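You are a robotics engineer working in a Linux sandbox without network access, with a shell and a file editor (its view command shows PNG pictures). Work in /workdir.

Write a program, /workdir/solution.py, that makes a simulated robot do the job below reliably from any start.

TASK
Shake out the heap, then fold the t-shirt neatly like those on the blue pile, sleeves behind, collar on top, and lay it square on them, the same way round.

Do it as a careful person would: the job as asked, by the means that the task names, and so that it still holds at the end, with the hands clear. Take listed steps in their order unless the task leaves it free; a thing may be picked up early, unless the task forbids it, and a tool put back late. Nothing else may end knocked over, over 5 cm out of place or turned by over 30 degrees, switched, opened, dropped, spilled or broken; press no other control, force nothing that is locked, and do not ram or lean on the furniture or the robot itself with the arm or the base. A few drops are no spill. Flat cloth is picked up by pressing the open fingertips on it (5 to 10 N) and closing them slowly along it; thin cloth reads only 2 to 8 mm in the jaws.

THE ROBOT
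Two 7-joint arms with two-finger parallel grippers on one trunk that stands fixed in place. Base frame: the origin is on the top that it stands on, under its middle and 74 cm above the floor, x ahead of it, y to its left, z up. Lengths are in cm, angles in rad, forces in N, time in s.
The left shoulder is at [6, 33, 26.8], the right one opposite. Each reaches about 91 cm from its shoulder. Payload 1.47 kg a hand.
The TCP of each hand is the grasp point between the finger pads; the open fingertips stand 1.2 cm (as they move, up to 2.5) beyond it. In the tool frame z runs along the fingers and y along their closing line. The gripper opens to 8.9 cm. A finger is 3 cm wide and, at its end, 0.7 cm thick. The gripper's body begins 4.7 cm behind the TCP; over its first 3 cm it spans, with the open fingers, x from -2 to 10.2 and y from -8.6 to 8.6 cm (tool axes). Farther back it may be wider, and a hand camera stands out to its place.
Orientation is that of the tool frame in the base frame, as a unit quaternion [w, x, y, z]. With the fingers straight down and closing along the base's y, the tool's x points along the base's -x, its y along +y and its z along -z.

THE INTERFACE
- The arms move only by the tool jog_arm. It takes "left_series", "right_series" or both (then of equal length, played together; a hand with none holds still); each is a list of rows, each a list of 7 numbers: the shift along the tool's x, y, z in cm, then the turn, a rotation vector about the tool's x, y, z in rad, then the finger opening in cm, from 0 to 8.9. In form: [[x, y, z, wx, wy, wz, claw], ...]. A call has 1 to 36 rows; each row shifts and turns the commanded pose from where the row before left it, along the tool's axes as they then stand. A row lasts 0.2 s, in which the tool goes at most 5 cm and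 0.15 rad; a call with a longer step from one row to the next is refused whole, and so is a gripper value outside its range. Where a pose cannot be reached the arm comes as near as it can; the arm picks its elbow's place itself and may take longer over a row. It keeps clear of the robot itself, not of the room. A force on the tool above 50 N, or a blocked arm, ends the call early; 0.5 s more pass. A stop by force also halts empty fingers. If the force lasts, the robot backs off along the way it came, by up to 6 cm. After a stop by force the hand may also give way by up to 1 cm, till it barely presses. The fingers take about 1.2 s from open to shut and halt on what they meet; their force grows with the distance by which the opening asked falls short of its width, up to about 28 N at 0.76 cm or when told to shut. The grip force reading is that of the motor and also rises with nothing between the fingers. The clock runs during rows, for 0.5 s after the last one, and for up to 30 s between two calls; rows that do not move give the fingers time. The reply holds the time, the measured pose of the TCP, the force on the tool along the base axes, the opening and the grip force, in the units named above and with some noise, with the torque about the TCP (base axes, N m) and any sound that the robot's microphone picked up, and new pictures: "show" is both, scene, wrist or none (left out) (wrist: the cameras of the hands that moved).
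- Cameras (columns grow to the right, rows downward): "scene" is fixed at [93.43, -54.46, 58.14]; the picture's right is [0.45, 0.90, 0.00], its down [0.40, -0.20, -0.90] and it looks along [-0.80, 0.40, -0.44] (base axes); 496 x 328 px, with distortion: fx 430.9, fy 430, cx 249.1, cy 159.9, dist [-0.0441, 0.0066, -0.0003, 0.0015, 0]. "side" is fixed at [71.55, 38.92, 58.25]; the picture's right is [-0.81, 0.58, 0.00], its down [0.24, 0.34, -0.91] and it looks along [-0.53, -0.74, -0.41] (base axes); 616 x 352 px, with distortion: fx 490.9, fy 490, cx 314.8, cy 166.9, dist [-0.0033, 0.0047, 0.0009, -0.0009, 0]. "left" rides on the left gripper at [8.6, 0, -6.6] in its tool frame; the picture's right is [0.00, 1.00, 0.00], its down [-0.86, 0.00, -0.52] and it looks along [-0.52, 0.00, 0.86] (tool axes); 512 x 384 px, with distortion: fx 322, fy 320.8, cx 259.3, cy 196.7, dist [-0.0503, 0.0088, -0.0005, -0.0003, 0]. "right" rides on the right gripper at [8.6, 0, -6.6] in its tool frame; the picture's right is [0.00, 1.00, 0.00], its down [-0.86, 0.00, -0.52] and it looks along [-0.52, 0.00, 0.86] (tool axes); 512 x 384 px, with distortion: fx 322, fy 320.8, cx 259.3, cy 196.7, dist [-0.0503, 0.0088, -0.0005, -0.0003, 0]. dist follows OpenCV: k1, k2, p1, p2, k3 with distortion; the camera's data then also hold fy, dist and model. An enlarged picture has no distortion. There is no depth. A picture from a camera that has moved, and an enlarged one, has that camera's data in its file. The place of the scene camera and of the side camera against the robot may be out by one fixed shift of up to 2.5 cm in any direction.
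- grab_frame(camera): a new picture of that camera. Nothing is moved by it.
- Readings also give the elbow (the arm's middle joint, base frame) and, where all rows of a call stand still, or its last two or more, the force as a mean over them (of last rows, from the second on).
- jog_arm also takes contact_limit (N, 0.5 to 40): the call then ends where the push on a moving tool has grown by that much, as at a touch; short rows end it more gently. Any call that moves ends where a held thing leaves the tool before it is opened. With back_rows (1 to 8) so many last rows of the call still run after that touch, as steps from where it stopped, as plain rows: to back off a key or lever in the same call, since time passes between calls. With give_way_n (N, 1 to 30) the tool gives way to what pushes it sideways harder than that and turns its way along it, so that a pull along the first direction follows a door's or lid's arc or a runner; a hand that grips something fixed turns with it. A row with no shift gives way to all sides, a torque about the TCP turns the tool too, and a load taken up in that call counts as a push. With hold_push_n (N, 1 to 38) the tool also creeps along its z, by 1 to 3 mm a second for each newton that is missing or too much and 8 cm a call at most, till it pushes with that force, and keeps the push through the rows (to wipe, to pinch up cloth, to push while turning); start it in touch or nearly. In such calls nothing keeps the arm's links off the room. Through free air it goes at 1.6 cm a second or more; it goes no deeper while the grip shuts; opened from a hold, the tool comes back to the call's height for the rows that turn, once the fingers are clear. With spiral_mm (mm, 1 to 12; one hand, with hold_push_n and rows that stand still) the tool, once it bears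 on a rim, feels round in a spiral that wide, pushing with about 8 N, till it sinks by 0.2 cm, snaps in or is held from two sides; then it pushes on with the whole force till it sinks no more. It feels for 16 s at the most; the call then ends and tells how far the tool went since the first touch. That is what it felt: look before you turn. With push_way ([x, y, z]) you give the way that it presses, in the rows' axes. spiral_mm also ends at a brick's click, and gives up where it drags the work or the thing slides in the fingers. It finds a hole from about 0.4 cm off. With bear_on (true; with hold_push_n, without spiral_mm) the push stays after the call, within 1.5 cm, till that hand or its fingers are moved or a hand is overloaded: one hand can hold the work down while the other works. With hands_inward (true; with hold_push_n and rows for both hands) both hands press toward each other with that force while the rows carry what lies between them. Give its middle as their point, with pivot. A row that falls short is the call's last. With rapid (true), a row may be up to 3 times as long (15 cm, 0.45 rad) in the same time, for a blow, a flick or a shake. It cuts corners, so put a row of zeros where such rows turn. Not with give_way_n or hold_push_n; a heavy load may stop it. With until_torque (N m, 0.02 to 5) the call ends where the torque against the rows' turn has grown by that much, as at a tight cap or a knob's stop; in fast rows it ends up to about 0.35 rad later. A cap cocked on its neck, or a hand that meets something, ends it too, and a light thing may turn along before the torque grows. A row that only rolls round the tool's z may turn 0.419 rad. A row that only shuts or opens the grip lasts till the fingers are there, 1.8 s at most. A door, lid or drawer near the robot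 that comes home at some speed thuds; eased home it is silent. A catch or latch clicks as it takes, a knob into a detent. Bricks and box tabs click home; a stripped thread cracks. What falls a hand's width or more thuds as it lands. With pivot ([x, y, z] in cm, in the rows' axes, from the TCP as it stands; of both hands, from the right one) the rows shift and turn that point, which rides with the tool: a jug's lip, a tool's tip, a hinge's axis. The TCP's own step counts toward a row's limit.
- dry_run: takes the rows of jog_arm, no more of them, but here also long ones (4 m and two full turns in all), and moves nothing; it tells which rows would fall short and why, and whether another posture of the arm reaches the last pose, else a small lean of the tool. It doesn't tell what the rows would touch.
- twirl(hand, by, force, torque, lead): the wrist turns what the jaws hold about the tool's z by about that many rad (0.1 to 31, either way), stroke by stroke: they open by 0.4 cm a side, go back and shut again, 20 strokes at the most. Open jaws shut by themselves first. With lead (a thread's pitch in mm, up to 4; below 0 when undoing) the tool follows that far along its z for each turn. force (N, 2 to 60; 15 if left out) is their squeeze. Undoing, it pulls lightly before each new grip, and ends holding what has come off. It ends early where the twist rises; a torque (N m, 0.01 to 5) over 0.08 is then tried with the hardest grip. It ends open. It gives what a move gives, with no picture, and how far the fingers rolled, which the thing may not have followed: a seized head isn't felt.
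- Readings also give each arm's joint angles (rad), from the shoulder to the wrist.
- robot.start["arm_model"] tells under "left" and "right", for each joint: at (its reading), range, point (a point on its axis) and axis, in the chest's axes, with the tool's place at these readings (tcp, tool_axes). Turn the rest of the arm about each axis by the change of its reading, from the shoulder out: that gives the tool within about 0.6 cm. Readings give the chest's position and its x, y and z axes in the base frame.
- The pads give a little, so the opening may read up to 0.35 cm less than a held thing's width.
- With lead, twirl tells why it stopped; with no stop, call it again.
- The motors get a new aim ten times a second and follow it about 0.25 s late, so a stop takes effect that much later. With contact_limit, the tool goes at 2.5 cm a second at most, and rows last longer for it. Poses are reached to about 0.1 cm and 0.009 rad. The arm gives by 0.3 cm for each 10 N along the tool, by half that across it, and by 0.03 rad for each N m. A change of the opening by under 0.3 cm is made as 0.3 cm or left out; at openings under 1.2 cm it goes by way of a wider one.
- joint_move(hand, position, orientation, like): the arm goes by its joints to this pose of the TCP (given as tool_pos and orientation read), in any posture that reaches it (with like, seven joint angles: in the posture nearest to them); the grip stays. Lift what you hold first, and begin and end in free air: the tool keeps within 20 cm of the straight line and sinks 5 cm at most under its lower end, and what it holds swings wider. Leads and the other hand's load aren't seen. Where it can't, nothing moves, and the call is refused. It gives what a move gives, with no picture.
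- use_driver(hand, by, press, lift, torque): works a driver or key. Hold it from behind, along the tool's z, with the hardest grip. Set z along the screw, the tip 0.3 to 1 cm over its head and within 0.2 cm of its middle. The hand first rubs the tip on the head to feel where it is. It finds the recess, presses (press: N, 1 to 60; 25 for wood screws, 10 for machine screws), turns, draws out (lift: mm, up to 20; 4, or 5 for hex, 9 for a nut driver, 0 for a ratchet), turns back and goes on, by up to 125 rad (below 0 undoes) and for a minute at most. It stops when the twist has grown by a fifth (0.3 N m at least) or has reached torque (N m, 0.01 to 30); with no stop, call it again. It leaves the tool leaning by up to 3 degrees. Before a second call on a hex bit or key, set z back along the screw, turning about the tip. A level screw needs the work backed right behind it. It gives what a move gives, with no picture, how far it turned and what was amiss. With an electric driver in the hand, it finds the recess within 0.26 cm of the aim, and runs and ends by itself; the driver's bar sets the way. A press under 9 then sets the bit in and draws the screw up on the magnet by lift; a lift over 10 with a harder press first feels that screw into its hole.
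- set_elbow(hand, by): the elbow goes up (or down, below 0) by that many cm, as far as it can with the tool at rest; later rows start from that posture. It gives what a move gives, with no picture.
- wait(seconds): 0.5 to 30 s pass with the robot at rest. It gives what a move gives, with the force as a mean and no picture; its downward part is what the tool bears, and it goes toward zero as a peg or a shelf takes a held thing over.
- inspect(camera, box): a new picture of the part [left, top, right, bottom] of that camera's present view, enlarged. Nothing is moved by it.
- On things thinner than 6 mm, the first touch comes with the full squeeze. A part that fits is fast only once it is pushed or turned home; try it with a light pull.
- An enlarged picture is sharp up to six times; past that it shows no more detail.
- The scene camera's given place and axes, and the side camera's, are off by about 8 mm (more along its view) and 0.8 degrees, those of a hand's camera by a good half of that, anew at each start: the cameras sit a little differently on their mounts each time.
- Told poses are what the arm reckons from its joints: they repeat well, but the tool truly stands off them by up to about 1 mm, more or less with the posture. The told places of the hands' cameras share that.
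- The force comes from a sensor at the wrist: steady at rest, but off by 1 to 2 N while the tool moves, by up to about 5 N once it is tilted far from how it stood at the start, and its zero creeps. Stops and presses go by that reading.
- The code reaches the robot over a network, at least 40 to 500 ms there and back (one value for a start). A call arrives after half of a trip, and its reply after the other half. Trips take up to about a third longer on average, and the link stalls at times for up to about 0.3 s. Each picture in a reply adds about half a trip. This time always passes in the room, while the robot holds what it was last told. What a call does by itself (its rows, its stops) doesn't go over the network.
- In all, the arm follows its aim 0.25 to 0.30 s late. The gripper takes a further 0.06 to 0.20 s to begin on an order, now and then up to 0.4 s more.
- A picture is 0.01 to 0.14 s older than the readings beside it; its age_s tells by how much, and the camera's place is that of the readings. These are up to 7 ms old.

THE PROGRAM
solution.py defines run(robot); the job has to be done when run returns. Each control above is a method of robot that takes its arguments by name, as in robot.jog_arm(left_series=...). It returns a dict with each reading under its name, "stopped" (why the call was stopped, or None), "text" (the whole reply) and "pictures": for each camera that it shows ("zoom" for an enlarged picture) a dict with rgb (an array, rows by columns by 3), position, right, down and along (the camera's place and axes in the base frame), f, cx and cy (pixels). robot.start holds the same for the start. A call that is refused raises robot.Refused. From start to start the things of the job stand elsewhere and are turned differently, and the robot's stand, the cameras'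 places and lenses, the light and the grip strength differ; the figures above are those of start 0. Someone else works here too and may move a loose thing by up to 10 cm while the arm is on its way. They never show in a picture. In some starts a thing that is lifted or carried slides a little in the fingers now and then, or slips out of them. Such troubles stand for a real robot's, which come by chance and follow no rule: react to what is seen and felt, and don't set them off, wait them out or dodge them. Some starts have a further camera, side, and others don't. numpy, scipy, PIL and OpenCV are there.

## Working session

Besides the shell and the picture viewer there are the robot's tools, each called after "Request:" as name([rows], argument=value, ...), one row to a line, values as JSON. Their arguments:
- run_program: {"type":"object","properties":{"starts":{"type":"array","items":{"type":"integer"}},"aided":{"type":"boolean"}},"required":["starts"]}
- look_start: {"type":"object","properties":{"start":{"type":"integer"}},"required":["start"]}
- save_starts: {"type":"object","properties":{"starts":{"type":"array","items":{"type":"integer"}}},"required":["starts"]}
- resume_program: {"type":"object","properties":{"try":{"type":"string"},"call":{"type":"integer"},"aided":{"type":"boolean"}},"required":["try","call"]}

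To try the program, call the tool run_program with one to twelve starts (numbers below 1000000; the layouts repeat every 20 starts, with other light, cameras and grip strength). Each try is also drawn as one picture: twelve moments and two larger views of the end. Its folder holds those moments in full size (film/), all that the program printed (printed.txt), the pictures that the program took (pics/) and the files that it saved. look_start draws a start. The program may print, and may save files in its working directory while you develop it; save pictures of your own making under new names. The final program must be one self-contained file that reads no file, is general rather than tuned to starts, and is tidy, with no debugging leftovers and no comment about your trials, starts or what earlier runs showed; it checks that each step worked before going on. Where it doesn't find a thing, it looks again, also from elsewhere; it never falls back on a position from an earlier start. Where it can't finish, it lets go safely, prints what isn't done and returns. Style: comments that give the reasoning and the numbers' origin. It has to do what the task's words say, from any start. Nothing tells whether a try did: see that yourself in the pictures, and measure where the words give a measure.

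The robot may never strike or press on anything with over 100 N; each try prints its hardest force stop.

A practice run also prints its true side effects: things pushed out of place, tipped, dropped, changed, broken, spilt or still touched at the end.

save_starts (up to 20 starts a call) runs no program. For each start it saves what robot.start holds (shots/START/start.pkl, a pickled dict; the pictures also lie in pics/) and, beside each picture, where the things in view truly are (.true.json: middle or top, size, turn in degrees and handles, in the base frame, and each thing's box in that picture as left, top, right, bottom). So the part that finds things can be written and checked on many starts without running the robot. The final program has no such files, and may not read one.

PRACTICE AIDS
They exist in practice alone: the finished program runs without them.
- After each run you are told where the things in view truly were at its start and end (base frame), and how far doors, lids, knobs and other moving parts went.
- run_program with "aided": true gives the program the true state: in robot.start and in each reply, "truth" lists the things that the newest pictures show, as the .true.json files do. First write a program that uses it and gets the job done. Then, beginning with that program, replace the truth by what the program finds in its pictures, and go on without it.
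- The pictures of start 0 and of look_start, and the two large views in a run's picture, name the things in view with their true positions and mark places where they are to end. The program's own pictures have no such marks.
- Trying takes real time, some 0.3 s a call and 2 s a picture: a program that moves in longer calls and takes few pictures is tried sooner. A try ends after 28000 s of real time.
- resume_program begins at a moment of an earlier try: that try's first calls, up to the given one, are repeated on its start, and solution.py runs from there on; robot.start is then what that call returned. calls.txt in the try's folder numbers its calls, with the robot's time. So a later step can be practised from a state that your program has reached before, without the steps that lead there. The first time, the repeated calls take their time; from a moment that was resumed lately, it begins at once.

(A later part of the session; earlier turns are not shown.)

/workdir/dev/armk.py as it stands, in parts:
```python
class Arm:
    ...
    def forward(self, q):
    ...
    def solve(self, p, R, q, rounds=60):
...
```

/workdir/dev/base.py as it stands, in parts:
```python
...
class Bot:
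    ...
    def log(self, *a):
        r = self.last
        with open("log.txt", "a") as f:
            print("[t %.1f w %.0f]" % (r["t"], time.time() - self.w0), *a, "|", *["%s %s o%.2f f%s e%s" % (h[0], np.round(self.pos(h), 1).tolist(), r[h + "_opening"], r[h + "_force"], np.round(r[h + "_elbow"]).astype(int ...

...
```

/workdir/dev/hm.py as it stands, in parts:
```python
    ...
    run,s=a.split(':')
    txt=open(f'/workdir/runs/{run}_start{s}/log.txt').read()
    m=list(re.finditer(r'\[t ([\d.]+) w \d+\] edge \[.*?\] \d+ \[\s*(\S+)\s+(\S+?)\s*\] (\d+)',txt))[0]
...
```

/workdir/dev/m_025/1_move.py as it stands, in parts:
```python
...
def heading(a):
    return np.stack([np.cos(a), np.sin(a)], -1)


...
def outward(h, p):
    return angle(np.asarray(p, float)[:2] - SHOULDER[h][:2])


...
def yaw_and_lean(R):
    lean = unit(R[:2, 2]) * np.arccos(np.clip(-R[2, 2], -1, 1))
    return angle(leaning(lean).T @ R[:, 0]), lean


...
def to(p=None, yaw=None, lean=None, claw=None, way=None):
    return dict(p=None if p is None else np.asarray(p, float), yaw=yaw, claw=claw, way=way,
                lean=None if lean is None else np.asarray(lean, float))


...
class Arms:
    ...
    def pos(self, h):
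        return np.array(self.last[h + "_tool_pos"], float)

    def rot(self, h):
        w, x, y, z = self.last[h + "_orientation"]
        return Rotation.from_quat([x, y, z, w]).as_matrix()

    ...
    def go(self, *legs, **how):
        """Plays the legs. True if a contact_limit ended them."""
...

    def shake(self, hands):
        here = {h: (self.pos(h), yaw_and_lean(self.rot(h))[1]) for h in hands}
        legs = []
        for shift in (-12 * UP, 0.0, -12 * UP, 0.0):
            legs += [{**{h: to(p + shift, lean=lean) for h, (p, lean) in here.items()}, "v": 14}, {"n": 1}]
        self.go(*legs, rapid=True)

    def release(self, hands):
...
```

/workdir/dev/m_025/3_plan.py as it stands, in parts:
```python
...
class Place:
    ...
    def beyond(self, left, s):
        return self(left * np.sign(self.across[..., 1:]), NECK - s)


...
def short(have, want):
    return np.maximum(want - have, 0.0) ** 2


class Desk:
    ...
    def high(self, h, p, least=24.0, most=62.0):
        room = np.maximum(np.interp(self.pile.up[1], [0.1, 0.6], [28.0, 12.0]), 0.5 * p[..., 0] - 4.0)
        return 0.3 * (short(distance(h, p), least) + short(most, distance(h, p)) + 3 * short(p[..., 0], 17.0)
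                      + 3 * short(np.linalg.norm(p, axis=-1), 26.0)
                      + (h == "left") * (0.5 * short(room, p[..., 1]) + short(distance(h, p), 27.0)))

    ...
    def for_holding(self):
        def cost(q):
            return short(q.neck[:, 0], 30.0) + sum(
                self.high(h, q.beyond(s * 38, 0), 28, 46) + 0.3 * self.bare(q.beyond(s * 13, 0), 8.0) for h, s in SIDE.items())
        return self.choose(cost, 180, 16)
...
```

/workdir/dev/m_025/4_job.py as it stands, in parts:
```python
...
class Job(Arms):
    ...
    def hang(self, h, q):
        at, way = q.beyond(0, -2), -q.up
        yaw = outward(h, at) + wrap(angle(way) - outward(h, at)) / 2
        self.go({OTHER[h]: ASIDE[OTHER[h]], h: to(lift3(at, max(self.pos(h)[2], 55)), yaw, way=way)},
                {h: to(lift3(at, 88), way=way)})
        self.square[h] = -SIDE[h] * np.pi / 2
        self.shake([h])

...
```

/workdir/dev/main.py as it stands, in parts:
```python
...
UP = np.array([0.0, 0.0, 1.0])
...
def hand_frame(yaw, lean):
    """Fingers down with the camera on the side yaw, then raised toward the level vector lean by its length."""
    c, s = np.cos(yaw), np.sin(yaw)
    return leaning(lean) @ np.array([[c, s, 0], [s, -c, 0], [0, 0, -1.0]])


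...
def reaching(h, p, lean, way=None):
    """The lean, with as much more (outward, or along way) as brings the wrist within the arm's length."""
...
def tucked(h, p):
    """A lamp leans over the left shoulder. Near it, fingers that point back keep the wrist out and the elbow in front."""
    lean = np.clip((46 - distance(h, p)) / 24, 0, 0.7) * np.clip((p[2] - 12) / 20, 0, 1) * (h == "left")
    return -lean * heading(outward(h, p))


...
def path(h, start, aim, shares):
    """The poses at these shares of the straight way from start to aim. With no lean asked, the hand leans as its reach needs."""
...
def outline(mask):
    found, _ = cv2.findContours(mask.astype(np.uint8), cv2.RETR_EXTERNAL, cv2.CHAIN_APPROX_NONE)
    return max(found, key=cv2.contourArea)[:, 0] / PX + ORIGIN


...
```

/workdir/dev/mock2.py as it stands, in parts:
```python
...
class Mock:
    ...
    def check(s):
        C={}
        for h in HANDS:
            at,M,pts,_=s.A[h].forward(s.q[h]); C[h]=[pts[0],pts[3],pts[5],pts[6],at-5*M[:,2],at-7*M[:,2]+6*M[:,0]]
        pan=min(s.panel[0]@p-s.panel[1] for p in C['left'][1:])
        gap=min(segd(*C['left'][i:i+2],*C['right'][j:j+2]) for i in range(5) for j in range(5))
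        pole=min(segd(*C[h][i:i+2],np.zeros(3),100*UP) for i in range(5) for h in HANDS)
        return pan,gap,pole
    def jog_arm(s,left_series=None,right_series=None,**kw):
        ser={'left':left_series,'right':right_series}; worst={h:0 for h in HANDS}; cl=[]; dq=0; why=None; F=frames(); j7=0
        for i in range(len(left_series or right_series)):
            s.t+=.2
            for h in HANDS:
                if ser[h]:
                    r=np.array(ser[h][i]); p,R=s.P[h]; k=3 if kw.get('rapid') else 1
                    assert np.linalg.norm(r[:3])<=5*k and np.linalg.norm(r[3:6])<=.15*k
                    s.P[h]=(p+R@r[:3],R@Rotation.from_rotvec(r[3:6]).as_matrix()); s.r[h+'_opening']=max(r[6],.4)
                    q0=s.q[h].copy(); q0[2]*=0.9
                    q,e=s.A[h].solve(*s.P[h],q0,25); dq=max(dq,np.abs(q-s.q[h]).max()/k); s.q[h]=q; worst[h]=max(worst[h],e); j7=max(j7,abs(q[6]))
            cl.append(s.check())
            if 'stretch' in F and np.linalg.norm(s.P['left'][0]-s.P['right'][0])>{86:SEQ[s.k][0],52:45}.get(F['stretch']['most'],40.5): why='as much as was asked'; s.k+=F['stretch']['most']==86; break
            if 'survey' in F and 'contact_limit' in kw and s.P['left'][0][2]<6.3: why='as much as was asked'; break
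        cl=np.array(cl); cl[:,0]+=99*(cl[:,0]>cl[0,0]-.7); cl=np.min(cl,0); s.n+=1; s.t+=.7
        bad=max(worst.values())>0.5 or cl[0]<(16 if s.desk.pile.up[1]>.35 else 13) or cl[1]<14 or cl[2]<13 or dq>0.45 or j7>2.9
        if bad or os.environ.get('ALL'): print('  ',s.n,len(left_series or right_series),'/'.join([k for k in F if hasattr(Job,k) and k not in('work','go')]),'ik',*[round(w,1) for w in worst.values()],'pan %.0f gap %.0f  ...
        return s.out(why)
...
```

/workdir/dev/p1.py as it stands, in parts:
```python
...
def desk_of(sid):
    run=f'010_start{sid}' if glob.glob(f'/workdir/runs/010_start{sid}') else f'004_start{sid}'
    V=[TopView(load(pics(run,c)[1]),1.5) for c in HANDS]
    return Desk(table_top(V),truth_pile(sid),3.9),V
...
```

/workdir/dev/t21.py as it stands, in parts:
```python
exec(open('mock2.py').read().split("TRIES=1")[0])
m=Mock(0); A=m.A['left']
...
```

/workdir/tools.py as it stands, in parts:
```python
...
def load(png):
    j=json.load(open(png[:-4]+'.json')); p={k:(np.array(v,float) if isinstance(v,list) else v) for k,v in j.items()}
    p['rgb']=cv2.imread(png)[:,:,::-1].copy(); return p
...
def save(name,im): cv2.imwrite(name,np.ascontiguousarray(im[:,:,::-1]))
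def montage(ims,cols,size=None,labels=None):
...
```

```bash
cd /workdir/dev; cat dbg.py | head -30; cat p1.py | head -30; cat armk.py; python3 - <<'E'
exec(open('/workdir/dev/main.py').read()); exec(open('/workdir/dev/dbg.py').read())
import glob
ims=[];labs=[]
for s in (0,4,9,14,17,2,5,8):
    for c in ('side','scene'):
        f=f'/workdir/shots/{s}/pics/000_{c}.png'
        if os.path.exists(f): ims.append(cv2.imread(f)[...,::-1].copy()); labs.append(f'{s} {c}')
save('/workdir/v/o.jpg',montage(ims,4,(480,300),labs))
E
```

```text
import sys; sys.path.insert(0,'/workdir'); sys.path.insert(0,'/workdir/dev')
import tools, glob, pickle, json
from tools import load, save, montage
def disp(im):
    "map image -> display (x up, y left)"
    return np.ascontiguousarray(im.transpose(1,0,*range(2,im.ndim))[::-1,::-1])
def px(xy): return tuple(int(round(v)) for v in (np.asarray(xy)[:2]-ORIGIN)*PX)
def cont(im,mask,col):
    cv2.drawContours(im,cv2.findContours(mask.astype(np.uint8),cv2.RETR_LIST,cv2.CHAIN_APPROX_NONE)[0],-1,col,1)
def show(im): return tools.grid(disp(im),-20,95,-70,70)
def pics(run,cam): return sorted(glob.glob(f'/workdir/runs/{run}/pics/*_{cam}.png'))
exec(open('/workdir/dev/main.py').read()); exec(open('/workdir/dev/dbg.py').read())
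def truth_pile(sid):
    T=sum([json.load(open(f))['things'] for f in glob.glob(f'/workdir/shots/{sid}/pics/*.true.json')],[])
    t=max([t for t in T if t['name'].startswith('folded')],key=lambda t:t['centre'][2])
    a=np.radians(t['yaw']+90); return Place(np.array(t['centre'][:2])+15*heading(a),a)
def desk_of(sid):
    run=f'010_start{sid}' if glob.glob(f'/workdir/runs/010_start{sid}') else f'004_start{sid}'
    V=[TopView(load(pics(run,c)[1]),1.5) for c in HANDS]
    return Desk(table_top(V),truth_pile(sid),3.9),V
SH=[(24,0),(24,41),(31,40),(35.5,56),(23,60),(14.3,63.4),(7.3,66.2),(0,64)]
SH=SH+[(-u,v) for u,v in SH[::-1]]
def base_img(d):
    im=np.zeros(GRID.shape[:2]+(3,),np.uint8); im[:]=(90,60,40); im[d.table]=190; im[d.off_pile<0]=(50,70,170); im[d.off_stands<0]=255
    return im
def poly(im,P,col): cv2.polylines(im,[np.array([px(p) for p in P])],True,col,2)
if __name__=='__main__':
    ims=[];S=[int(a) for a in sys.argv[1:]]
    for s in S:
        d,_=desk_of(s); im=base_img(d); f=lambda q:(np.round(q.neck).astype(int).tolist(),round(np.degrees(q.collar)))
        near="right" if d.pile.up[1]<0.35 else "left"
        H1={'right':-24,'left':40}; H2={'right':-40,'left':14}; HH={'right':-32.5,'left':32.5}; DH={'right':-15,'left':15}
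        fl=d.for_corner('right',H1,{'right':0,'left':15}); sd=d.for_corner('right',H2,DH); he=d.for_hem('right',HH,DH); sp=d.for_crease(); cf=d.for_cross_fold(near)
        print(s,'flap',f(fl),'side',f(sd),'hem',f(he),'crease',f(sp),'cross',f(cf))
        poly(im,[fl.neck,fl.beyond(40,25),fl.beyond(0,27),fl.beyond(-24,16)],(255,0,255)); poly(im,[he.beyond(24,0),he.beyond(-24,0),he.beyond(-24,16),he.beyond(-15,27),he.beyond(15,27),he.beyond(24,16)],(0,160,0))
        poly(im,[sp.beyond(24,0),sp.beyond(-24,0),sp.beyond(-24,30),sp.beyond(0,37),sp.beyond(24,30)],(255,255,0)); poly(im,cf.of([(u,max(v,FOLD)) for u,v in SH]),(255,0,0))
        for v in (56,32): cv2.circle(im,px(cf(-HALF,v)),6,(255,0,0),-1)
        ims.append(show(im))
    save('../v/o.jpg',montage(ims,4,(420,345),S))
class Arm:
    def __init__(self, model, chest):
        self.at = np.array(model["at"])
        self.range = np.array(model["range"])
        self.point = np.array(model["point"]) + chest
        self.axis = np.array([unit(a) for a in model["axis"]])
        self.tcp = np.array(model["tcp"]) + chest
        self.axes = np.array(model["tool_axes"]).T
        self.shoulder = self.point[0]

    def forward(self, q):
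        R, t = np.eye(3), np.zeros(3)
        pts, axs = [], []
        for p, a, d in zip(self.point, self.axis, np.asarray(q) - self.at):
            pts.append(R @ p + t)
            axs.append(R @ a)
            K = np.array([[0, -a[2], a[1]], [a[2], 0, -a[0]], [-a[1], a[0], 0]])
            J = np.eye(3) + np.sin(d) * K + (1 - np.cos(d)) * K @ K
            t = t + R @ (p - J @ p)
            R = R @ J
        return R @ self.tcp + t, R @ self.axes, np.array(pts), np.array(axs)

    def solve(self, p, R, q, rounds=60):
        q = np.array(q, float)
        for _ in range(rounds):
            at, M, pts, axs = self.forward(q)
            err = np.r_[p - at, 30 * Rotation.from_matrix(R @ M.T).as_rotvec()]
            if np.linalg.norm(err) < 0.05:
                break
            J = np.vstack([np.cross(axs, at - pts).T, 30 * axs.T])
            step = J.T @ np.linalg.solve(J @ J.T + 4 * np.eye(6), err)
            q = np.clip(q + step * min(1, 0.3 / np.abs(step).max()), self.range[:, 0] + 0.05, self.range[:, 1] - 0.05)
        return q, float(np.linalg.norm(err))

Traceback (most recent call last):
  File "<stdin>", line 7, in <module>
NameError: name 'os' is not defined. Did you mean: 's'? Or did you forget to import 'os'?
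```

View /workdir/v/o.jpg

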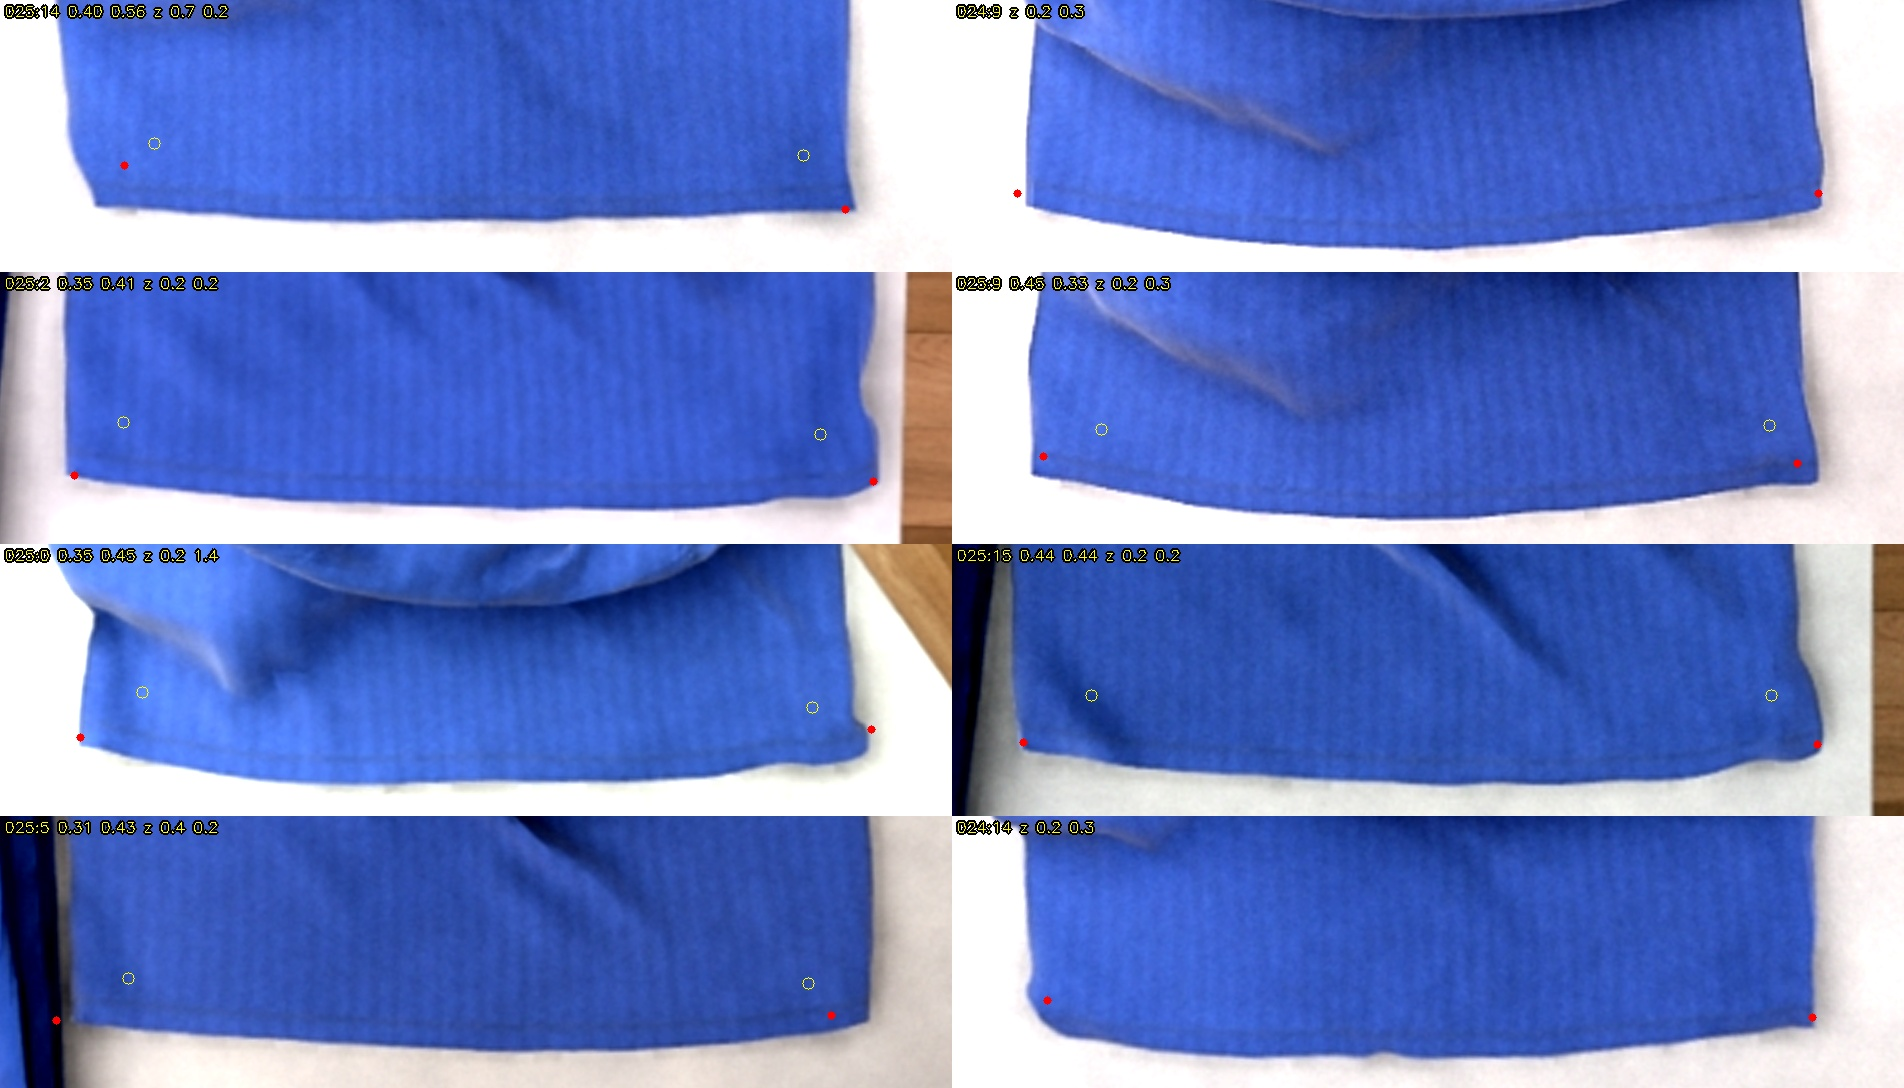

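```bash
cd /workdir/dev; cat > lamp.py <<'E'
import os
exec(open('/workdir/dev/p1.py').read().split("if __name__")[0]); exec(open('/workdir/dev/armk.py').read())
np.set_printoptions(precision=1,suppress=True)
n,o=np.array([.08,-.94,-.33]),-66.3
def arm(s):
    d=pickle.load(open(f'/workdir/shots/{s}/start.pkl','rb')); return Arm(d['arm_model']['left'],np.array(d['chest position']))
for s,q in ((14,[0.284,-0.583,0.047,1.686,0.017,1.494,0.01]),(17,[0.382,-0.595,-0.023,1.766,0.028,1.442,-0.058]),(9,[0.387,-0.572,-0.045,1.852,0.127,1.346,-0.29]),(0,[0.407,-0.724,-0.136,1.922,0.077,1.391,-0.075])):
    at,M,pts,_=arm(s).forward(q); print(s,at,'elbow',pts[3],'wrist',pts[5],pts[6],np.array([n@p-o for p in pts[[3,4,5,6]]]))
A=arm(14)
for p in ([30,2,68],[30,0,68],[30,-8,68],[36,2,68]):
  p=np.array(p,float); lean=reaching('left',p,tucked('left',p),np.array([-1,0.]))
  for dz in (0,-12):
    R=hand_frame(-np.pi/2,lean); q=np.array([0.9,-0.3,-0.1,1.6,0,1.3,-0.6])
    for k in range(8):
        q[2]=-0.1; q,e=A.solve(p+dz*UP,R,q,30)
    at,M,pts,_=A.forward(q); print(at,lean.round(2),q,'elbow',pts[3],'wrist',pts[5],pts[6],np.array([n@p-o for p in pts[[3,4,5,6]]]))
for s in (0,4,9,14,17):
    d,_=desk_of(s); c=cv2.approxPolyDP(outline(d.table).astype(np.float32),4,True)[:,0]; print(s,d.pile(0,49),round(np.degrees(d.pile.collar)),c.round().astype(int).tolist())
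E
python3 lamp.py; python3 - <<'E'
import os
exec(open('/workdir/dev/main.py').read()); exec(open('/workdir/dev/dbg.py').read())
ims=[];labs=[]
for s in (0,4,9,14,17,2,5,8):
    for c in ('side','scene'):
        f=f'/workdir/shots/{s}/pics/000_{c}.png'
        if os.path.exists(f): ims.append(cv2.imread(f)[...,::-1].copy()); labs.append(f'{s} {c}')
save('/workdir/v/o.jpg',montage(ims,4,(480,300),labs))
E
```

```text
14 [38.4 20.8 59.3] elbow [-5.3 36.1 54.1] wrist [20.2 26.9 76.5] [31.1 23.2 72.1] [14.1 17.4 17.4 23.2]
17 [39.1 20.2 57. ] elbow [-5.2 37.6 54. ] wrist [21.6 27.7 74.5] [32.2 23.4 69.9] [12.7 17.4 17.4 23.8]
9 [40.9 18.  54. ] elbow [-4.5 37.5 54.3] wrist [24.4 27.5 71.5] [34.7 22.5 66.9] [12.7 18.8 18.8 25.8]
0 [37.8 23.8 54.9] elbow [-8.  39.8 52.2] wrist [20.4 32.7 71.7] [31.1 28.3 67.5] [11.  13.5 13.5 19.9]
[30.  2. 68.] [ 0.7 -0.1] [ 1.4 -0.2 -0.1  1.1 -0.7  1.8 -0.5] elbow [ 6.4 33.3 56.6] wrist [11.8 11.6 83.6] [20.6  4.  79.5] [16.9 28.7 28.7 37.9]
[30.  2. 56.] [ 0.7 -0.1] [ 1.3 -0.5 -0.   1.8 -0.6  1.5 -0.4] elbow [ 4.  41.6 55.2] wrist [12.8 12.2 72.3] [20.6  4.  67.5] [ 9.3 32.  32.  41.9]
[30.  0. 68.] [ 0.7 -0.2] [ 1.4 -0.2 -0.1  1.1 -0.6  1.8 -0.5] elbow [ 6.5 32.6 56.6] wrist [12.2 10.6 83.4] [20.7  2.7 79.5] [17.6 29.7 29.7 39.2]
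[30.  0. 56.] [ 0.7 -0.2] [ 1.3 -0.5 -0.   1.8 -0.6  1.4 -0.3] elbow [ 4.3 40.9 55.5] wrist [13.2 11.3 72.1] [20.7  2.6 67.5] [ 9.9 33.  33.  43.2]
[30. -8. 68.] [ 0.7 -0.4] [ 1.4 -0.1 -0.1  1.1 -0.5  1.5 -0.4] elbow [ 6.9 30.7 56.5] wrist [13.4  6.7 81.3] [20.8 -2.8 78.6] [19.4 34.3 34.3 44.6]
[30. -8. 56.] [ 0.7 -0.4] [ 1.4 -0.4 -0.1  1.7 -0.6  1.2 -0.2] elbow [ 5.2 38.2 56.1] wrist [14.5  7.2 69.9] [20.8 -2.8 66.6] [12.3 37.6 37.6 48.6]
[36.  2. 68.] [ 0.7 -0.2] [ 1.2 -0.1 -0.1  1.1 -0.5  1.7 -0.7] elbow [ 6.7 32.4 56.6] wrist [17.3 11.7 82.9] [26.6  4.5 79.4] [17.7 29.3 29.3 38. ]
[36.  2. 56.] [ 0.7 -0.2] [ 1.2 -0.4 -0.1  1.8 -0.5  1.3 -0.5] elbow [ 3.3 40.1 55.6] wrist [18.1 12.5 71.4] [26.6  4.5 67.4] [10.5 32.4 32.4 42. ]
0 [56.6  3.1] 136 [[27, -52], [7, -41], [-7, 18], [11, 66], [78, 2]]
4 [54.9  5.8] 138 [[19, -51], [5, -38], [-4, -9], [12, 56], [32, 48], [79, 0], [32, -48]]
9 [55.9 -2.3] 137 [[32, -54], [12, -52], [5, -45], [-7, 20], [10, 61], [78, -4]]
14 [59.2  1.3] 140 [[36, -57], [6, -39], [-7, 18], [12, 66], [86, -6]]
17 [53.1  0.7] 139 [[28, -53], [12, -52], [6, -46], [-7, 18], [10, 62], [76, 0]]
```

View /workdir/v/o.jpg

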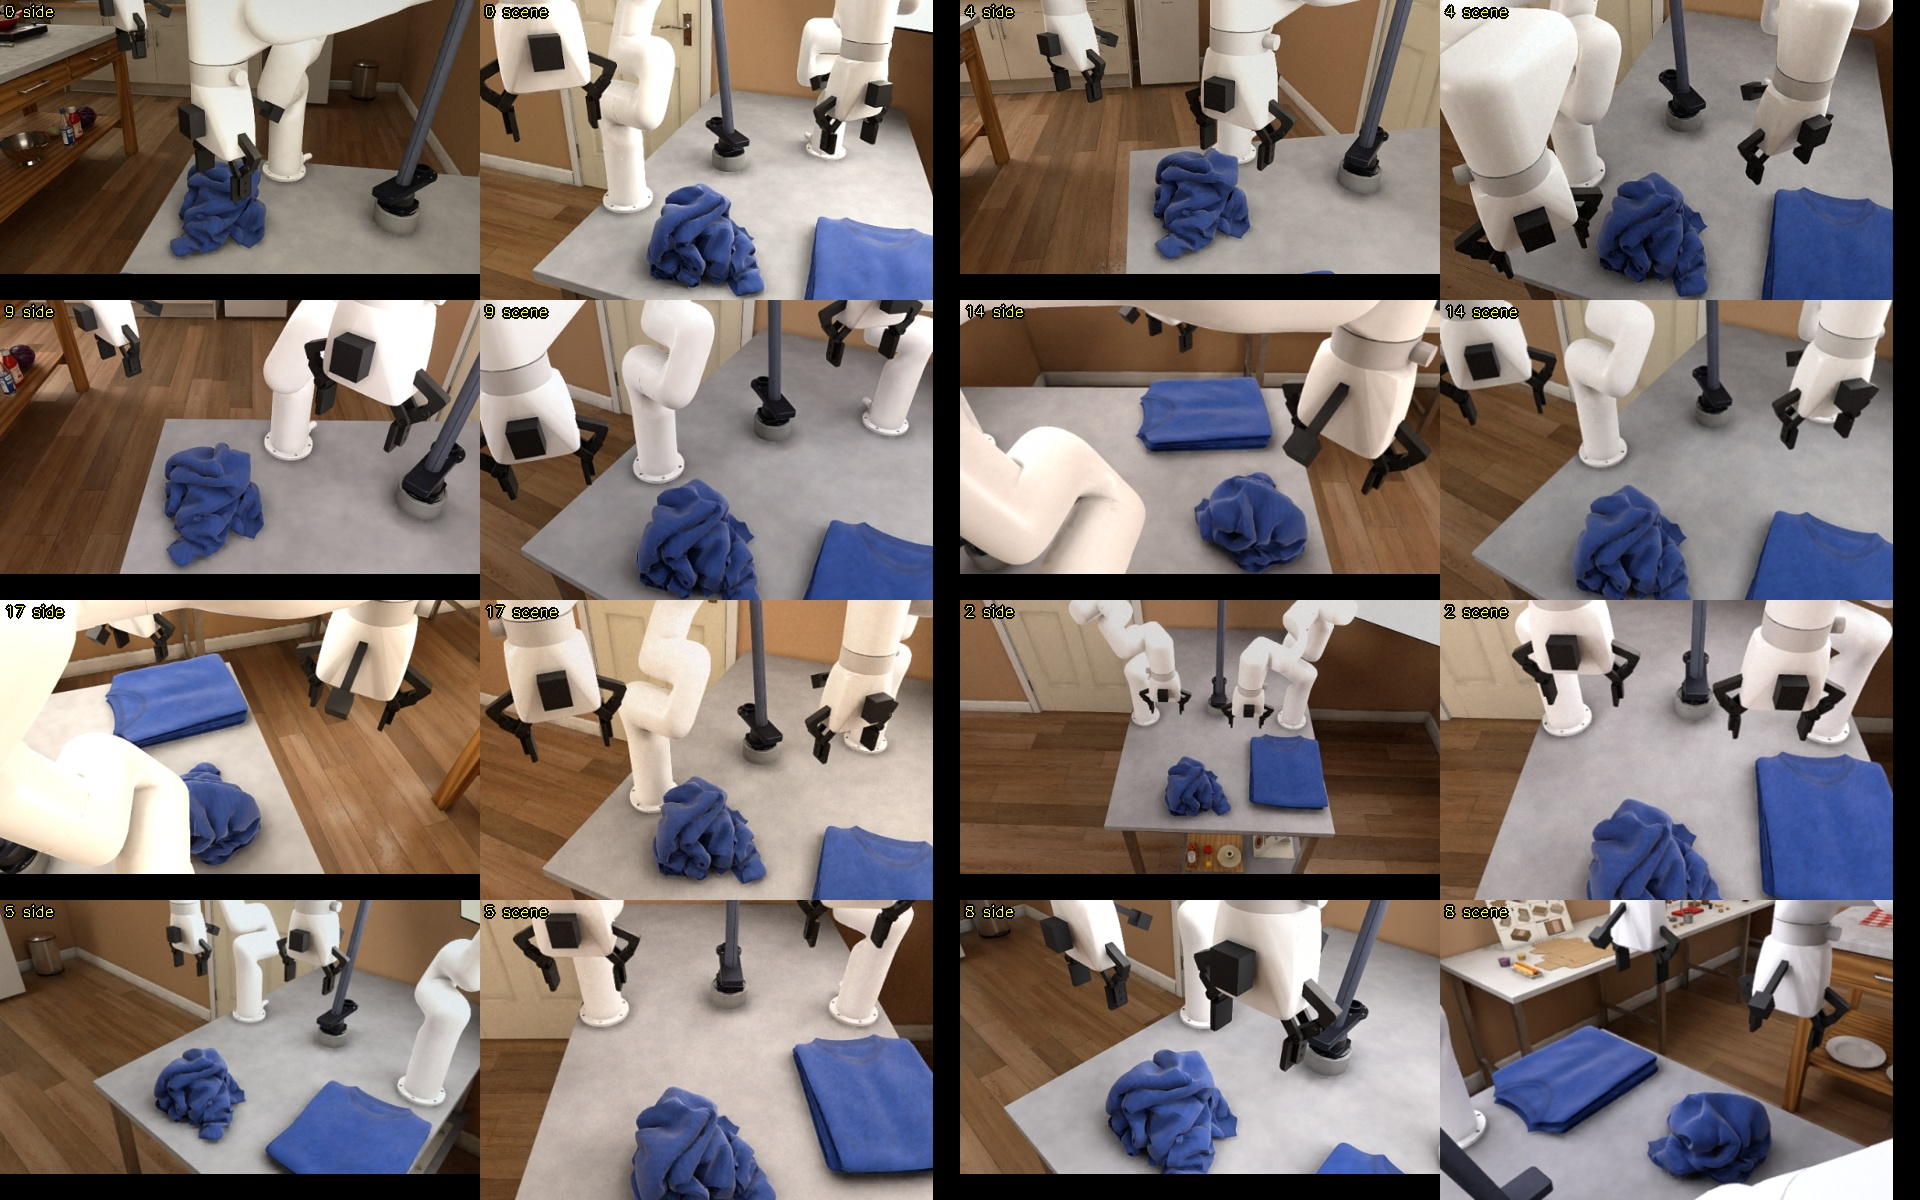

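```bash
cd /workdir/dev; python3 - <<'E'
s=open('mock2.py').read()
s=s.replace("cl=[]; dq=0;","cl=[]; c0=s.check()[0]; dq=0;").replace("(cl[:,0]>cl[0,0]-.7)","(cl[:,0]>c0-.7)")
open('mock2.py','w').write(s)
E
python3 mock2.py 14 0 5 2
```

```text
14
   19 36 attempt/shake_out/take_partner/hold_out/stretch/call ik 0.0 0.0 pan 15 gap 28 pole 15 dq 0.04 j7 2.3 [30  2 68] [ 30 -68  68]
   20 8 attempt/shake_out/take_partner/hold_out/shake/call ik 0.0 0.0 pan 8 gap 48 pole 26 dq 0.23 j7 2.3 [30  2 68] [ 30 -68  68]
   30 8 attempt/shake_out/hold_out/shake/call ik 0.0 0.0 pan 9 gap 45 pole 24 dq 0.23 j7 2.3 [30 -1 68] [ 30 -65  68]
   43 8 attempt/shake_out/hold_out/shake/call ik 0.0 0.0 pan 13 gap 33 pole 18 dq 0.24 j7 2.2 [ 30 -11  68] [ 30 -55  68]
   44 15 attempt/take_fold_line/glide/call ik 0.0 0.0 pan 15 gap 31 pole 17 dq 0.08 j7 2.2 [29 10 70] [ 26 -32  70]
   56 8 attempt/cross_fold/shake/call ik 0.0 0.0 pan 16 gap 29 pole 29 dq 0.21 j7 1.5 [35  9 54] [ 32 -32  54]
   calls 71 t 222
0
   19 36 attempt/shake_out/take_partner/hold_out/stretch/call ik 0.0 0.0 pan 13 gap 28 pole 16 dq 0.04 j7 2.1 [30  9 68] [ 30 -61  68]
   20 8 attempt/shake_out/take_partner/hold_out/shake/call ik 0.0 0.0 pan 7 gap 54 pole 29 dq 0.24 j7 2.2 [30  9 68] [ 30 -61  68]
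   22 24 attempt/shake_out/take_partner/lay_out/call ik 0.0 0.0 pan 13 gap 32 pole 24 dq 0.15 j7 2.2 [49 21 18] [ 57 -21  11]
   29 36 attempt/shake_out/hold_out/stretch/call ik 0.0 0.0 pan 14 gap 28 pole 16 dq 0.04 j7 2.1 [30  6 68] [ 30 -58  68]
   30 8 attempt/shake_out/hold_out/shake/call ik 0.0 0.0 pan 8 gap 49 pole 28 dq 0.23 j7 2.1 [30  6 68] [ 30 -58  68]
   38 17 attempt/shake_out/take_hem/pinch/call ik 0.0 0.0 pan 15 gap 27 pole 23 dq 0.17 j7 1.5 [27  8  7] [ 33 -34   7]
   41 19 attempt/shake_out/hold_out/call ik 0.0 0.0 pan 15 gap 26 pole 16 dq 0.29 j7 1.8 [30 -8 68] [ 30 -44  68]
   43 8 attempt/shake_out/hold_out/shake/call ik 0.0 0.0 pan 11 gap 34 pole 19 dq 0.24 j7 2.0 [30 -4 68] [ 30 -48  68]
   44 15 attempt/take_fold_line/glide/call ik 0.0 0.0 pan 13 gap 31 pole 16 dq 0.08 j7 2.0 [22 14 70] [ 33 -27  70]
   56 8 attempt/cross_fold/shake/call ik 0.0 0.0 pan 16 gap 28 pole 28 dq 0.21 j7 1.6 [27 15 54] [ 39 -25  54]
   calls 71 t 222
5
   2 7 attempt/survey/call ik 0.0 0 pan 12 gap 51 pole 32 dq 0.18 j7 1.9 [36 29 12] [ 40 -30  56]
   20 8 attempt/shake_out/take_partner/hold_out/shake/call ik 0.0 0.0 pan 11 gap 57 pole 31 dq 0.24 j7 2.0 [30 15 68] [ 30 -55  68]
   30 8 attempt/shake_out/hold_out/shake/call ik 0.0 0.0 pan 12 gap 53 pole 30 dq 0.24 j7 2.0 [30 12 68] [ 30 -52  68]
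   calls 71 t 224
2
   2 7 attempt/survey/call ik 0.0 0 pan 11 gap 50 pole 31 dq 0.18 j7 1.9 [35 28 12] [ 40 -30  56]
   20 8 attempt/shake_out/take_partner/hold_out/shake/call ik 0.0 0.0 pan 11 gap 58 pole 32 dq 0.24 j7 2.0 [31 16 68] [ 31 -54  68]
   30 8 attempt/shake_out/hold_out/shake/call ik 0.0 0.0 pan 12 gap 53 pole 31 dq 0.24 j7 1.9 [31 13 68] [ 31 -50  68]
   66 31 attempt/lay_on_pile/call ik 0.0 0.0 pan 30 gap 13 pole 21 dq 0.24 j7 1.1 [52 19 56] [27 20 56]
   67 31 attempt/lay_on_pile/call ik 0.0 0.0 pan 26 gap 13 pole 18 dq 0.24 j7 1.1 [51 13  6] [27 14  6]
   calls 71 t 223
```

```bash
cd /workdir/dev; cat > lamp.py <<'E'
import os,re,ast
exec(open('/workdir/dev/p1.py').read().split("if __name__")[0]); exec(open('/workdir/dev/armk.py').read())
np.set_printoptions(precision=1,suppress=True,linewidth=200)
n,o=np.array([.08,-.94,-.33]),-66.3
def arm(s):
    d=pickle.load(open(f'/workdir/shots/{s}/start.pkl','rb')); return Arm(d['arm_model']['left'],np.array(d['chest position']))
def rep(s,A,q,tag=''):
    at,M,pts,ax=A.forward(q); c=pts[4]+ax[4]*((pts[3]-pts[4])@ax[4]); print(s,tag,at,'elbow',pts[3],'corner',c,'wrist',pts[5],np.array([n@p-o for p in (pts[3],c,pts[5])]))
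for s,q in ((14,[0.284,-0.583,0.047,1.686,0.017,1.494,0.01]),(17,[0.382,-0.595,-0.023,1.766,0.028,1.442,-0.058]),(9,[0.387,-0.572,-0.045,1.852,0.127,1.346,-0.29]),(0,[0.407,-0.724,-0.136,1.922,0.077,1.391,-0.075])):
    rep(s,arm(s),q,'blocked')
A=arm(14)
for run in ('025','024'):
 for s in (14,0,9):
  for m in re.finditer(r'\] span \S+ \| l (\[.*?\]).*q3 (\S+)',open(f'/workdir/runs/{run}_start{s}/log.txt').read()):
    p=np.array(ast.literal_eval(m[1]),float); p0=p.copy(); p0[1]=-8 if s==0 else -15; lean=reaching('left',p0,tucked('left',p0),np.array([-1,0.])); lean=reaching('left',p,tucked('left',p),None)
    R=hand_frame(-np.pi/2,lean); q=np.array([0.9,-0.3,-0.1,1.6,0,1.3,-0.6])
    for k in range(8):
        q[2]=float(m[2]); q,e=A.solve(p-12*UP,R,q,30)
    rep(s,A,q,f'{run} q3 {m[2]}')
E
python3 lamp.py
```

```text
14 blocked [38.4 20.8 59.3] elbow [-5.3 36.1 54.1] corner [-8.7 37.  61.1] wrist [20.2 26.9 76.5] [14.1 10.7 17.4]
17 blocked [39.1 20.2 57. ] elbow [-5.2 37.6 54. ] corner [-8.  38.8 61.2] wrist [21.6 27.7 74.5] [12.7  9.  17.4]
9 blocked [40.9 18.  54. ] elbow [-4.5 37.5 54.3] corner [-6.5 38.5 61.7] wrist [24.4 27.5 71.5] [12.7  9.3 18.8]
0 blocked [37.8 23.8 54.9] elbow [-8.  39.8 52.2] corner [-10.4  41.2  59.4] wrist [20.4 32.7 71.7] [11.   7.1 13.5]
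14 025 q3 -0.1 [30.  2. 56.] elbow [ 1.  42.7 54.5] corner [-0.1 44.9 61.9] wrist [18.2 18.  72.5] [ 8.3  3.7 26.9]
14 025 q3 0.0 [30.  0. 56.] elbow [ 0.  41.1 54.8] corner [-1.3 42.9 62.2] wrist [18.1 16.4 72. ] [ 9.6  5.3 28.6]
14 025 q3 -0.2 [30. -1. 56.] elbow [ 3.5 42.6 54.9] corner [ 3.  44.8 62.3] wrist [19. 16. 72.] [ 8.5  3.9 29. ]
14 025 q3 0.1 [ 30. -13.  56.] elbow [ 3.3 36.  56.3] corner [ 2.6 36.7 64. ] wrist [19.2  7.  68.2] [14.2 10.9 38.7]
0 025 q3 -0.2 [30. 13. 56.] elbow [-0.8 46.6 52.4] corner [-2.2 49.7 59.3] wrist [17.  25.7 74.4] [ 5.2 -0.2 19. ]
0 025 q3 -0.3 [30.  6. 56.] elbow [ 3.3 45.9 53.5] corner [ 2.8 48.9 60.6] wrist [18.5 21.2 73.4] [ 5.8  0.5 23.6]
0 025 q3 0.0 [30. -4. 55.] elbow [ 1.7 39.6 55.5] corner [ 0.7 41.  63.1] wrist [18.9 13.1 70.9] [10.9  7.  32.1]
9 025 q3 -0.1 [30.  2. 56.] elbow [ 1.  42.7 54.5] corner [-0.1 44.9 61.9] wrist [18.2 18.  72.5] [ 8.3  3.7 26.9]
9 025 q3 -0.2 [30. -1. 56.] elbow [ 3.5 42.6 54.9] corner [ 3.  44.8 62.3] wrist [19. 16. 72.] [ 8.5  3.9 29. ]
9 025 q3 0.1 [ 30. -12.  55.] elbow [ 3.1 36.1 56.3] corner [ 2.4 36.8 64. ] wrist [19.3  7.4 68.3] [14.  10.8 38.4]
14 024 q3 -0.1 [30.  2. 56.] elbow [ 1.  42.7 54.5] corner [-0.1 44.9 61.9] wrist [18.2 18.  72.5] [ 8.3  3.7 26.9]
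14 024 q3 -0.4 [30. -1. 56.] elbow [ 6.7 43.9 54.5] corner [ 6.9 46.5 61.8] wrist [19.7 16.4 72. ] [ 7.6  2.7 28.7]
14 024 q3 -0.1 [ 30. -13.  55.] elbow [ 5.2 36.5 56.4] corner [ 5.  37.4 64. ] wrist [19.9  6.8 68.1] [13.8 10.4 39. ]
14 024 q3 0.3 [30. -2. 55.] elbow [-2.8 36.9 55. ] corner [-4.9 37.7 62.4] wrist [17.8 13.7 71.5] [13.3  9.9 31.3]
0 024 q3 -0.2 [30. 13. 56.] elbow [-0.8 46.6 52.4] corner [-2.2 49.7 59.3] wrist [17.  25.7 74.4] [ 5.2 -0.2 19. ]
0 024 q3 -0.4 [30.  8. 56.] elbow [ 4.3 47.4 52.8] corner [ 4.  50.7 59.8] wrist [18.4 22.9 73.6] [ 4.7 -0.8 22. ]
0 024 q3 -0.2 [30. -4. 56.] elbow [ 4.2 41.5 55.3] corner [ 3.8 43.5 62.8] wrist [19.2 14.  71.1] [ 9.4  5.  31.2]
9 024 q3 -0.1 [30.  3. 56.] elbow [ 0.7 42.9 54.4] corner [-0.4 45.2 61.7] wrist [18.1 18.6 72.8] [ 8.1  3.4 26.2]
9 024 q3 -0.2 [30. -1. 56.] elbow [ 3.5 42.6 54.9] corner [ 3.  44.8 62.3] wrist [19. 16. 72.] [ 8.5  3.9 29. ]
9 024 q3 0.0 [ 30. -11.  56.] elbow [ 3.5 37.4 56.1] corner [ 3.  38.4 63.8] wrist [19.3  8.6 68.9] [12.9  9.4 37. ]
```

```bash
cd /workdir/dev; python3 - <<'E'
s=open('m/1_move.py').read()
s=s.replace('''    def shake(self, hands):
        here = {h: (self.pos(h), yaw_and_lean(self.rot(h))[1]) for h in hands}
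        legs = []
        for shift in (-12 * UP, 0.0, -12 * UP, 0.0):
            legs += [{**{h: to(p + shift, lean=lean) for h, (p, lean) in here.items()}, "v": 14}, {"n": 1}]
        self.go(*legs, rapid=True)
''','''    def shake(self, hands, nod=0.39):
        here = {h: (self.pos(h), yaw_and_lean(self.rot(h))[1]) for h in hands}
        up = {h: to(p, lean=lean) for h, (p, lean) in here.items()}
        down = {h: to(p - 11 * UP, lean=lean - nod * heading(outward(h, p)) * (h == "left")) for h, (p, lean) in here.items()}
        self.go(*[{**down, "v": 14}, {"n": 1}, {**up, "v": 14}, {"n": 1}] * 2, rapid=True)
''')
open('m/1_move.py','w').write(s)
s=open('m/4_job.py').read()
s=s.replace("self.shake([h])","self.shake([h], 0.0)")
open('m/4_job.py','w').write(s)
s=open('m/3_plan.py').read()
s=s.replace('''            return short(q.neck[:, 0], 30.0) + sum(
                self.high(h, q.beyond(s * 38, 0), 28, 46)''','''            return short(q.neck[:, 0], 30.0) + self.high("left", q.beyond(46, 0), 0) + sum(
                self.high(h, q.beyond(s * 38, 0), 28, 46)''')
open('m/3_plan.py','w').write(s)
E
./mk tail.py; python3 mock2.py 14 0 4 9 17 5 2
```

```text
14
   19 36 attempt/shake_out/take_partner/hold_out/stretch/call ik 0.0 0.0 pan 16 gap 28 pole 15 dq 0.04 j7 2.4 [31  1 68] [ 31 -69  68]
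   44 15 attempt/take_fold_line/glide/call ik 0.0 0.0 pan 15 gap 31 pole 17 dq 0.08 j7 2.2 [29 10 70] [ 26 -32  70]
   calls 71 t 222
0
   19 36 attempt/shake_out/take_partner/hold_out/stretch/call ik 0.0 0.0 pan 16 gap 27 pole 18 dq 0.03 j7 2.0 [37  5 68] [ 23 -63  68]
   22 24 attempt/shake_out/take_partner/lay_out/call ik 0.0 0.0 pan 14 gap 32 pole 24 dq 0.15 j7 2.0 [49 22 18] [ 57 -21  11]
   31 15 attempt/shake_out/take_hem/lay_out/glide/call ik 0.0 0.0 pan 16 gap 48 pole 19 dq 0.11 j7 2.0 [22 18 61] [ 31 -44  61]
   38 17 attempt/shake_out/take_hem/pinch/call ik 0.0 0.0 pan 15 gap 27 pole 24 dq 0.17 j7 1.5 [27  8  7] [ 33 -34   7]
   41 19 attempt/shake_out/hold_out/call ik 0.0 0.0 pan 15 gap 26 pole 18 dq 0.29 j7 1.7 [ 34 -11  68] [ 26 -47  68]
   44 15 attempt/take_fold_line/glide/call ik 0.0 0.0 pan 13 gap 31 pole 16 dq 0.10 j7 1.9 [21 14 70] [ 33 -27  70]
   calls 71 t 223
4
   19 36 attempt/shake_out/take_partner/hold_out/stretch/call ik 0.0 0.0 pan 16 gap 27 pole 18 dq 0.03 j7 2.0 [37  6 68] [ 23 -64  68]
   22 23 attempt/shake_out/take_partner/lay_out/call ik 0.0 0.0 pan 14 gap 33 pole 25 dq 0.20 j7 2.0 [49 22 18] [ 57 -21  11]
   31 15 attempt/shake_out/take_hem/lay_out/glide/call ik 0.0 0.0 pan 16 gap 48 pole 19 dq 0.11 j7 2.0 [22 18 61] [ 31 -44  61]
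   38 17 attempt/shake_out/take_hem/pinch/call ik 0.0 0.0 pan 15 gap 27 pole 24 dq 0.17 j7 1.5 [27  8  7] [ 33 -34   7]
   41 19 attempt/shake_out/hold_out/call ik 0.0 0.0 pan 15 gap 26 pole 18 dq 0.29 j7 1.7 [ 34 -11  68] [ 26 -47  68]
   44 15 attempt/take_fold_line/glide/call ik 0.0 0.0 pan 14 gap 31 pole 15 dq 0.10 j7 1.9 [24 12 70] [ 24 -30  70]
   calls 71 t 222
9
   13 26 attempt/shake_out/take_lowest/call ik 0.0 0 pan 24 gap 36 pole 13 dq 0.11 j7 1.3 [61 -8 43] [ 36 -53  42]
   19 36 attempt/shake_out/take_partner/hold_out/stretch/call ik 0.0 0.0 pan 16 gap 28 pole 16 dq 0.04 j7 2.2 [33  2 68] [ 29 -68  68]
   22 25 attempt/shake_out/take_partner/lay_out/call ik 0.0 0.0 pan 15 gap 32 pole 29 dq 0.18 j7 2.1 [55 19 18] [ 57 -25  11]
   31 15 attempt/shake_out/take_hem/lay_out/glide/call ik 0.0 0.0 pan 16 gap 44 pole 17 dq 0.11 j7 2.3 [22 16 61] [ 31 -46  61]
   38 17 attempt/shake_out/take_hem/pinch/call ik 0.0 0.0 pan 16 gap 28 pole 24 dq 0.17 j7 1.6 [27  6  7] [ 33 -36   7]
   41 20 attempt/shake_out/hold_out/call ik 0.0 0.0 pan 16 gap 26 pole 15 dq 0.27 j7 2.0 [ 32 -15  68] [ 30 -51  68]
   44 15 attempt/take_fold_line/glide/call ik 0.0 0.0 pan 14 gap 31 pole 14 dq 0.11 j7 2.1 [22 12 70] [ 28 -30  70]
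   calls 71 t 224
17
   13 26 attempt/shake_out/take_lowest/call ik 0.0 0 pan 24 gap 36 pole 13 dq 0.11 j7 1.2 [61 -7 43] [ 36 -53  42]
   19 36 attempt/shake_out/take_partner/hold_out/stretch/call ik 0.0 0.0 pan 16 gap 27 pole 17 dq 0.04 j7 2.1 [35  4 68] [ 25 -66  68]
   22 24 attempt/shake_out/take_partner/lay_out/call ik 0.0 0.0 pan 13 gap 32 pole 24 dq 0.15 j7 2.0 [49 21 18] [ 57 -21  11]
   31 15 attempt/shake_out/take_hem/lay_out/glide/call ik 0.0 0.0 pan 15 gap 47 pole 18 dq 0.11 j7 2.1 [21 18 61] [ 30 -44  61]
   38 17 attempt/shake_out/take_hem/pinch/call ik 0.0 0.0 pan 15 gap 27 pole 23 dq 0.18 j7 1.5 [26  8  7] [ 32 -33   7]
   41 20 attempt/shake_out/hold_out/call ik 0.0 0.0 pan 15 gap 26 pole 16 dq 0.30 j7 1.9 [ 33 -13  68] [ 27 -49  68]
   44 15 attempt/take_fold_line/glide/call ik 0.0 0.0 pan 15 gap 30 pole 15 dq 0.08 j7 2.0 [26 11 70] [ 29 -31  70]
   51 7 attempt/take_fold_line/pinch/call ik 0 0.0 pan 122 gap 29 pole 32 dq 0.47 j7 1.5 [45 12  7] [ 48 -29   7]
   calls 71 t 221
5
   2 7 attempt/survey/call ik 0.0 0 pan 12 gap 51 pole 32 dq 0.18 j7 1.9 [36 29 12] [ 40 -30  56]
   calls 71 t 223
2
   2 7 attempt/survey/call ik 0.0 0 pan 11 gap 50 pole 31 dq 0.18 j7 1.9 [35 28 12] [ 40 -30  56]
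   66 31 attempt/lay_on_pile/call ik 0.0 0.0 pan 30 gap 13 pole 21 dq 0.24 j7 1.1 [52 19 56] [27 20 56]
   67 31 attempt/lay_on_pile/call ik 0.0 0.0 pan 26 gap 13 pole 18 dq 0.24 j7 1.1 [51 13  6] [27 14  6]
   calls 71 t 223
```

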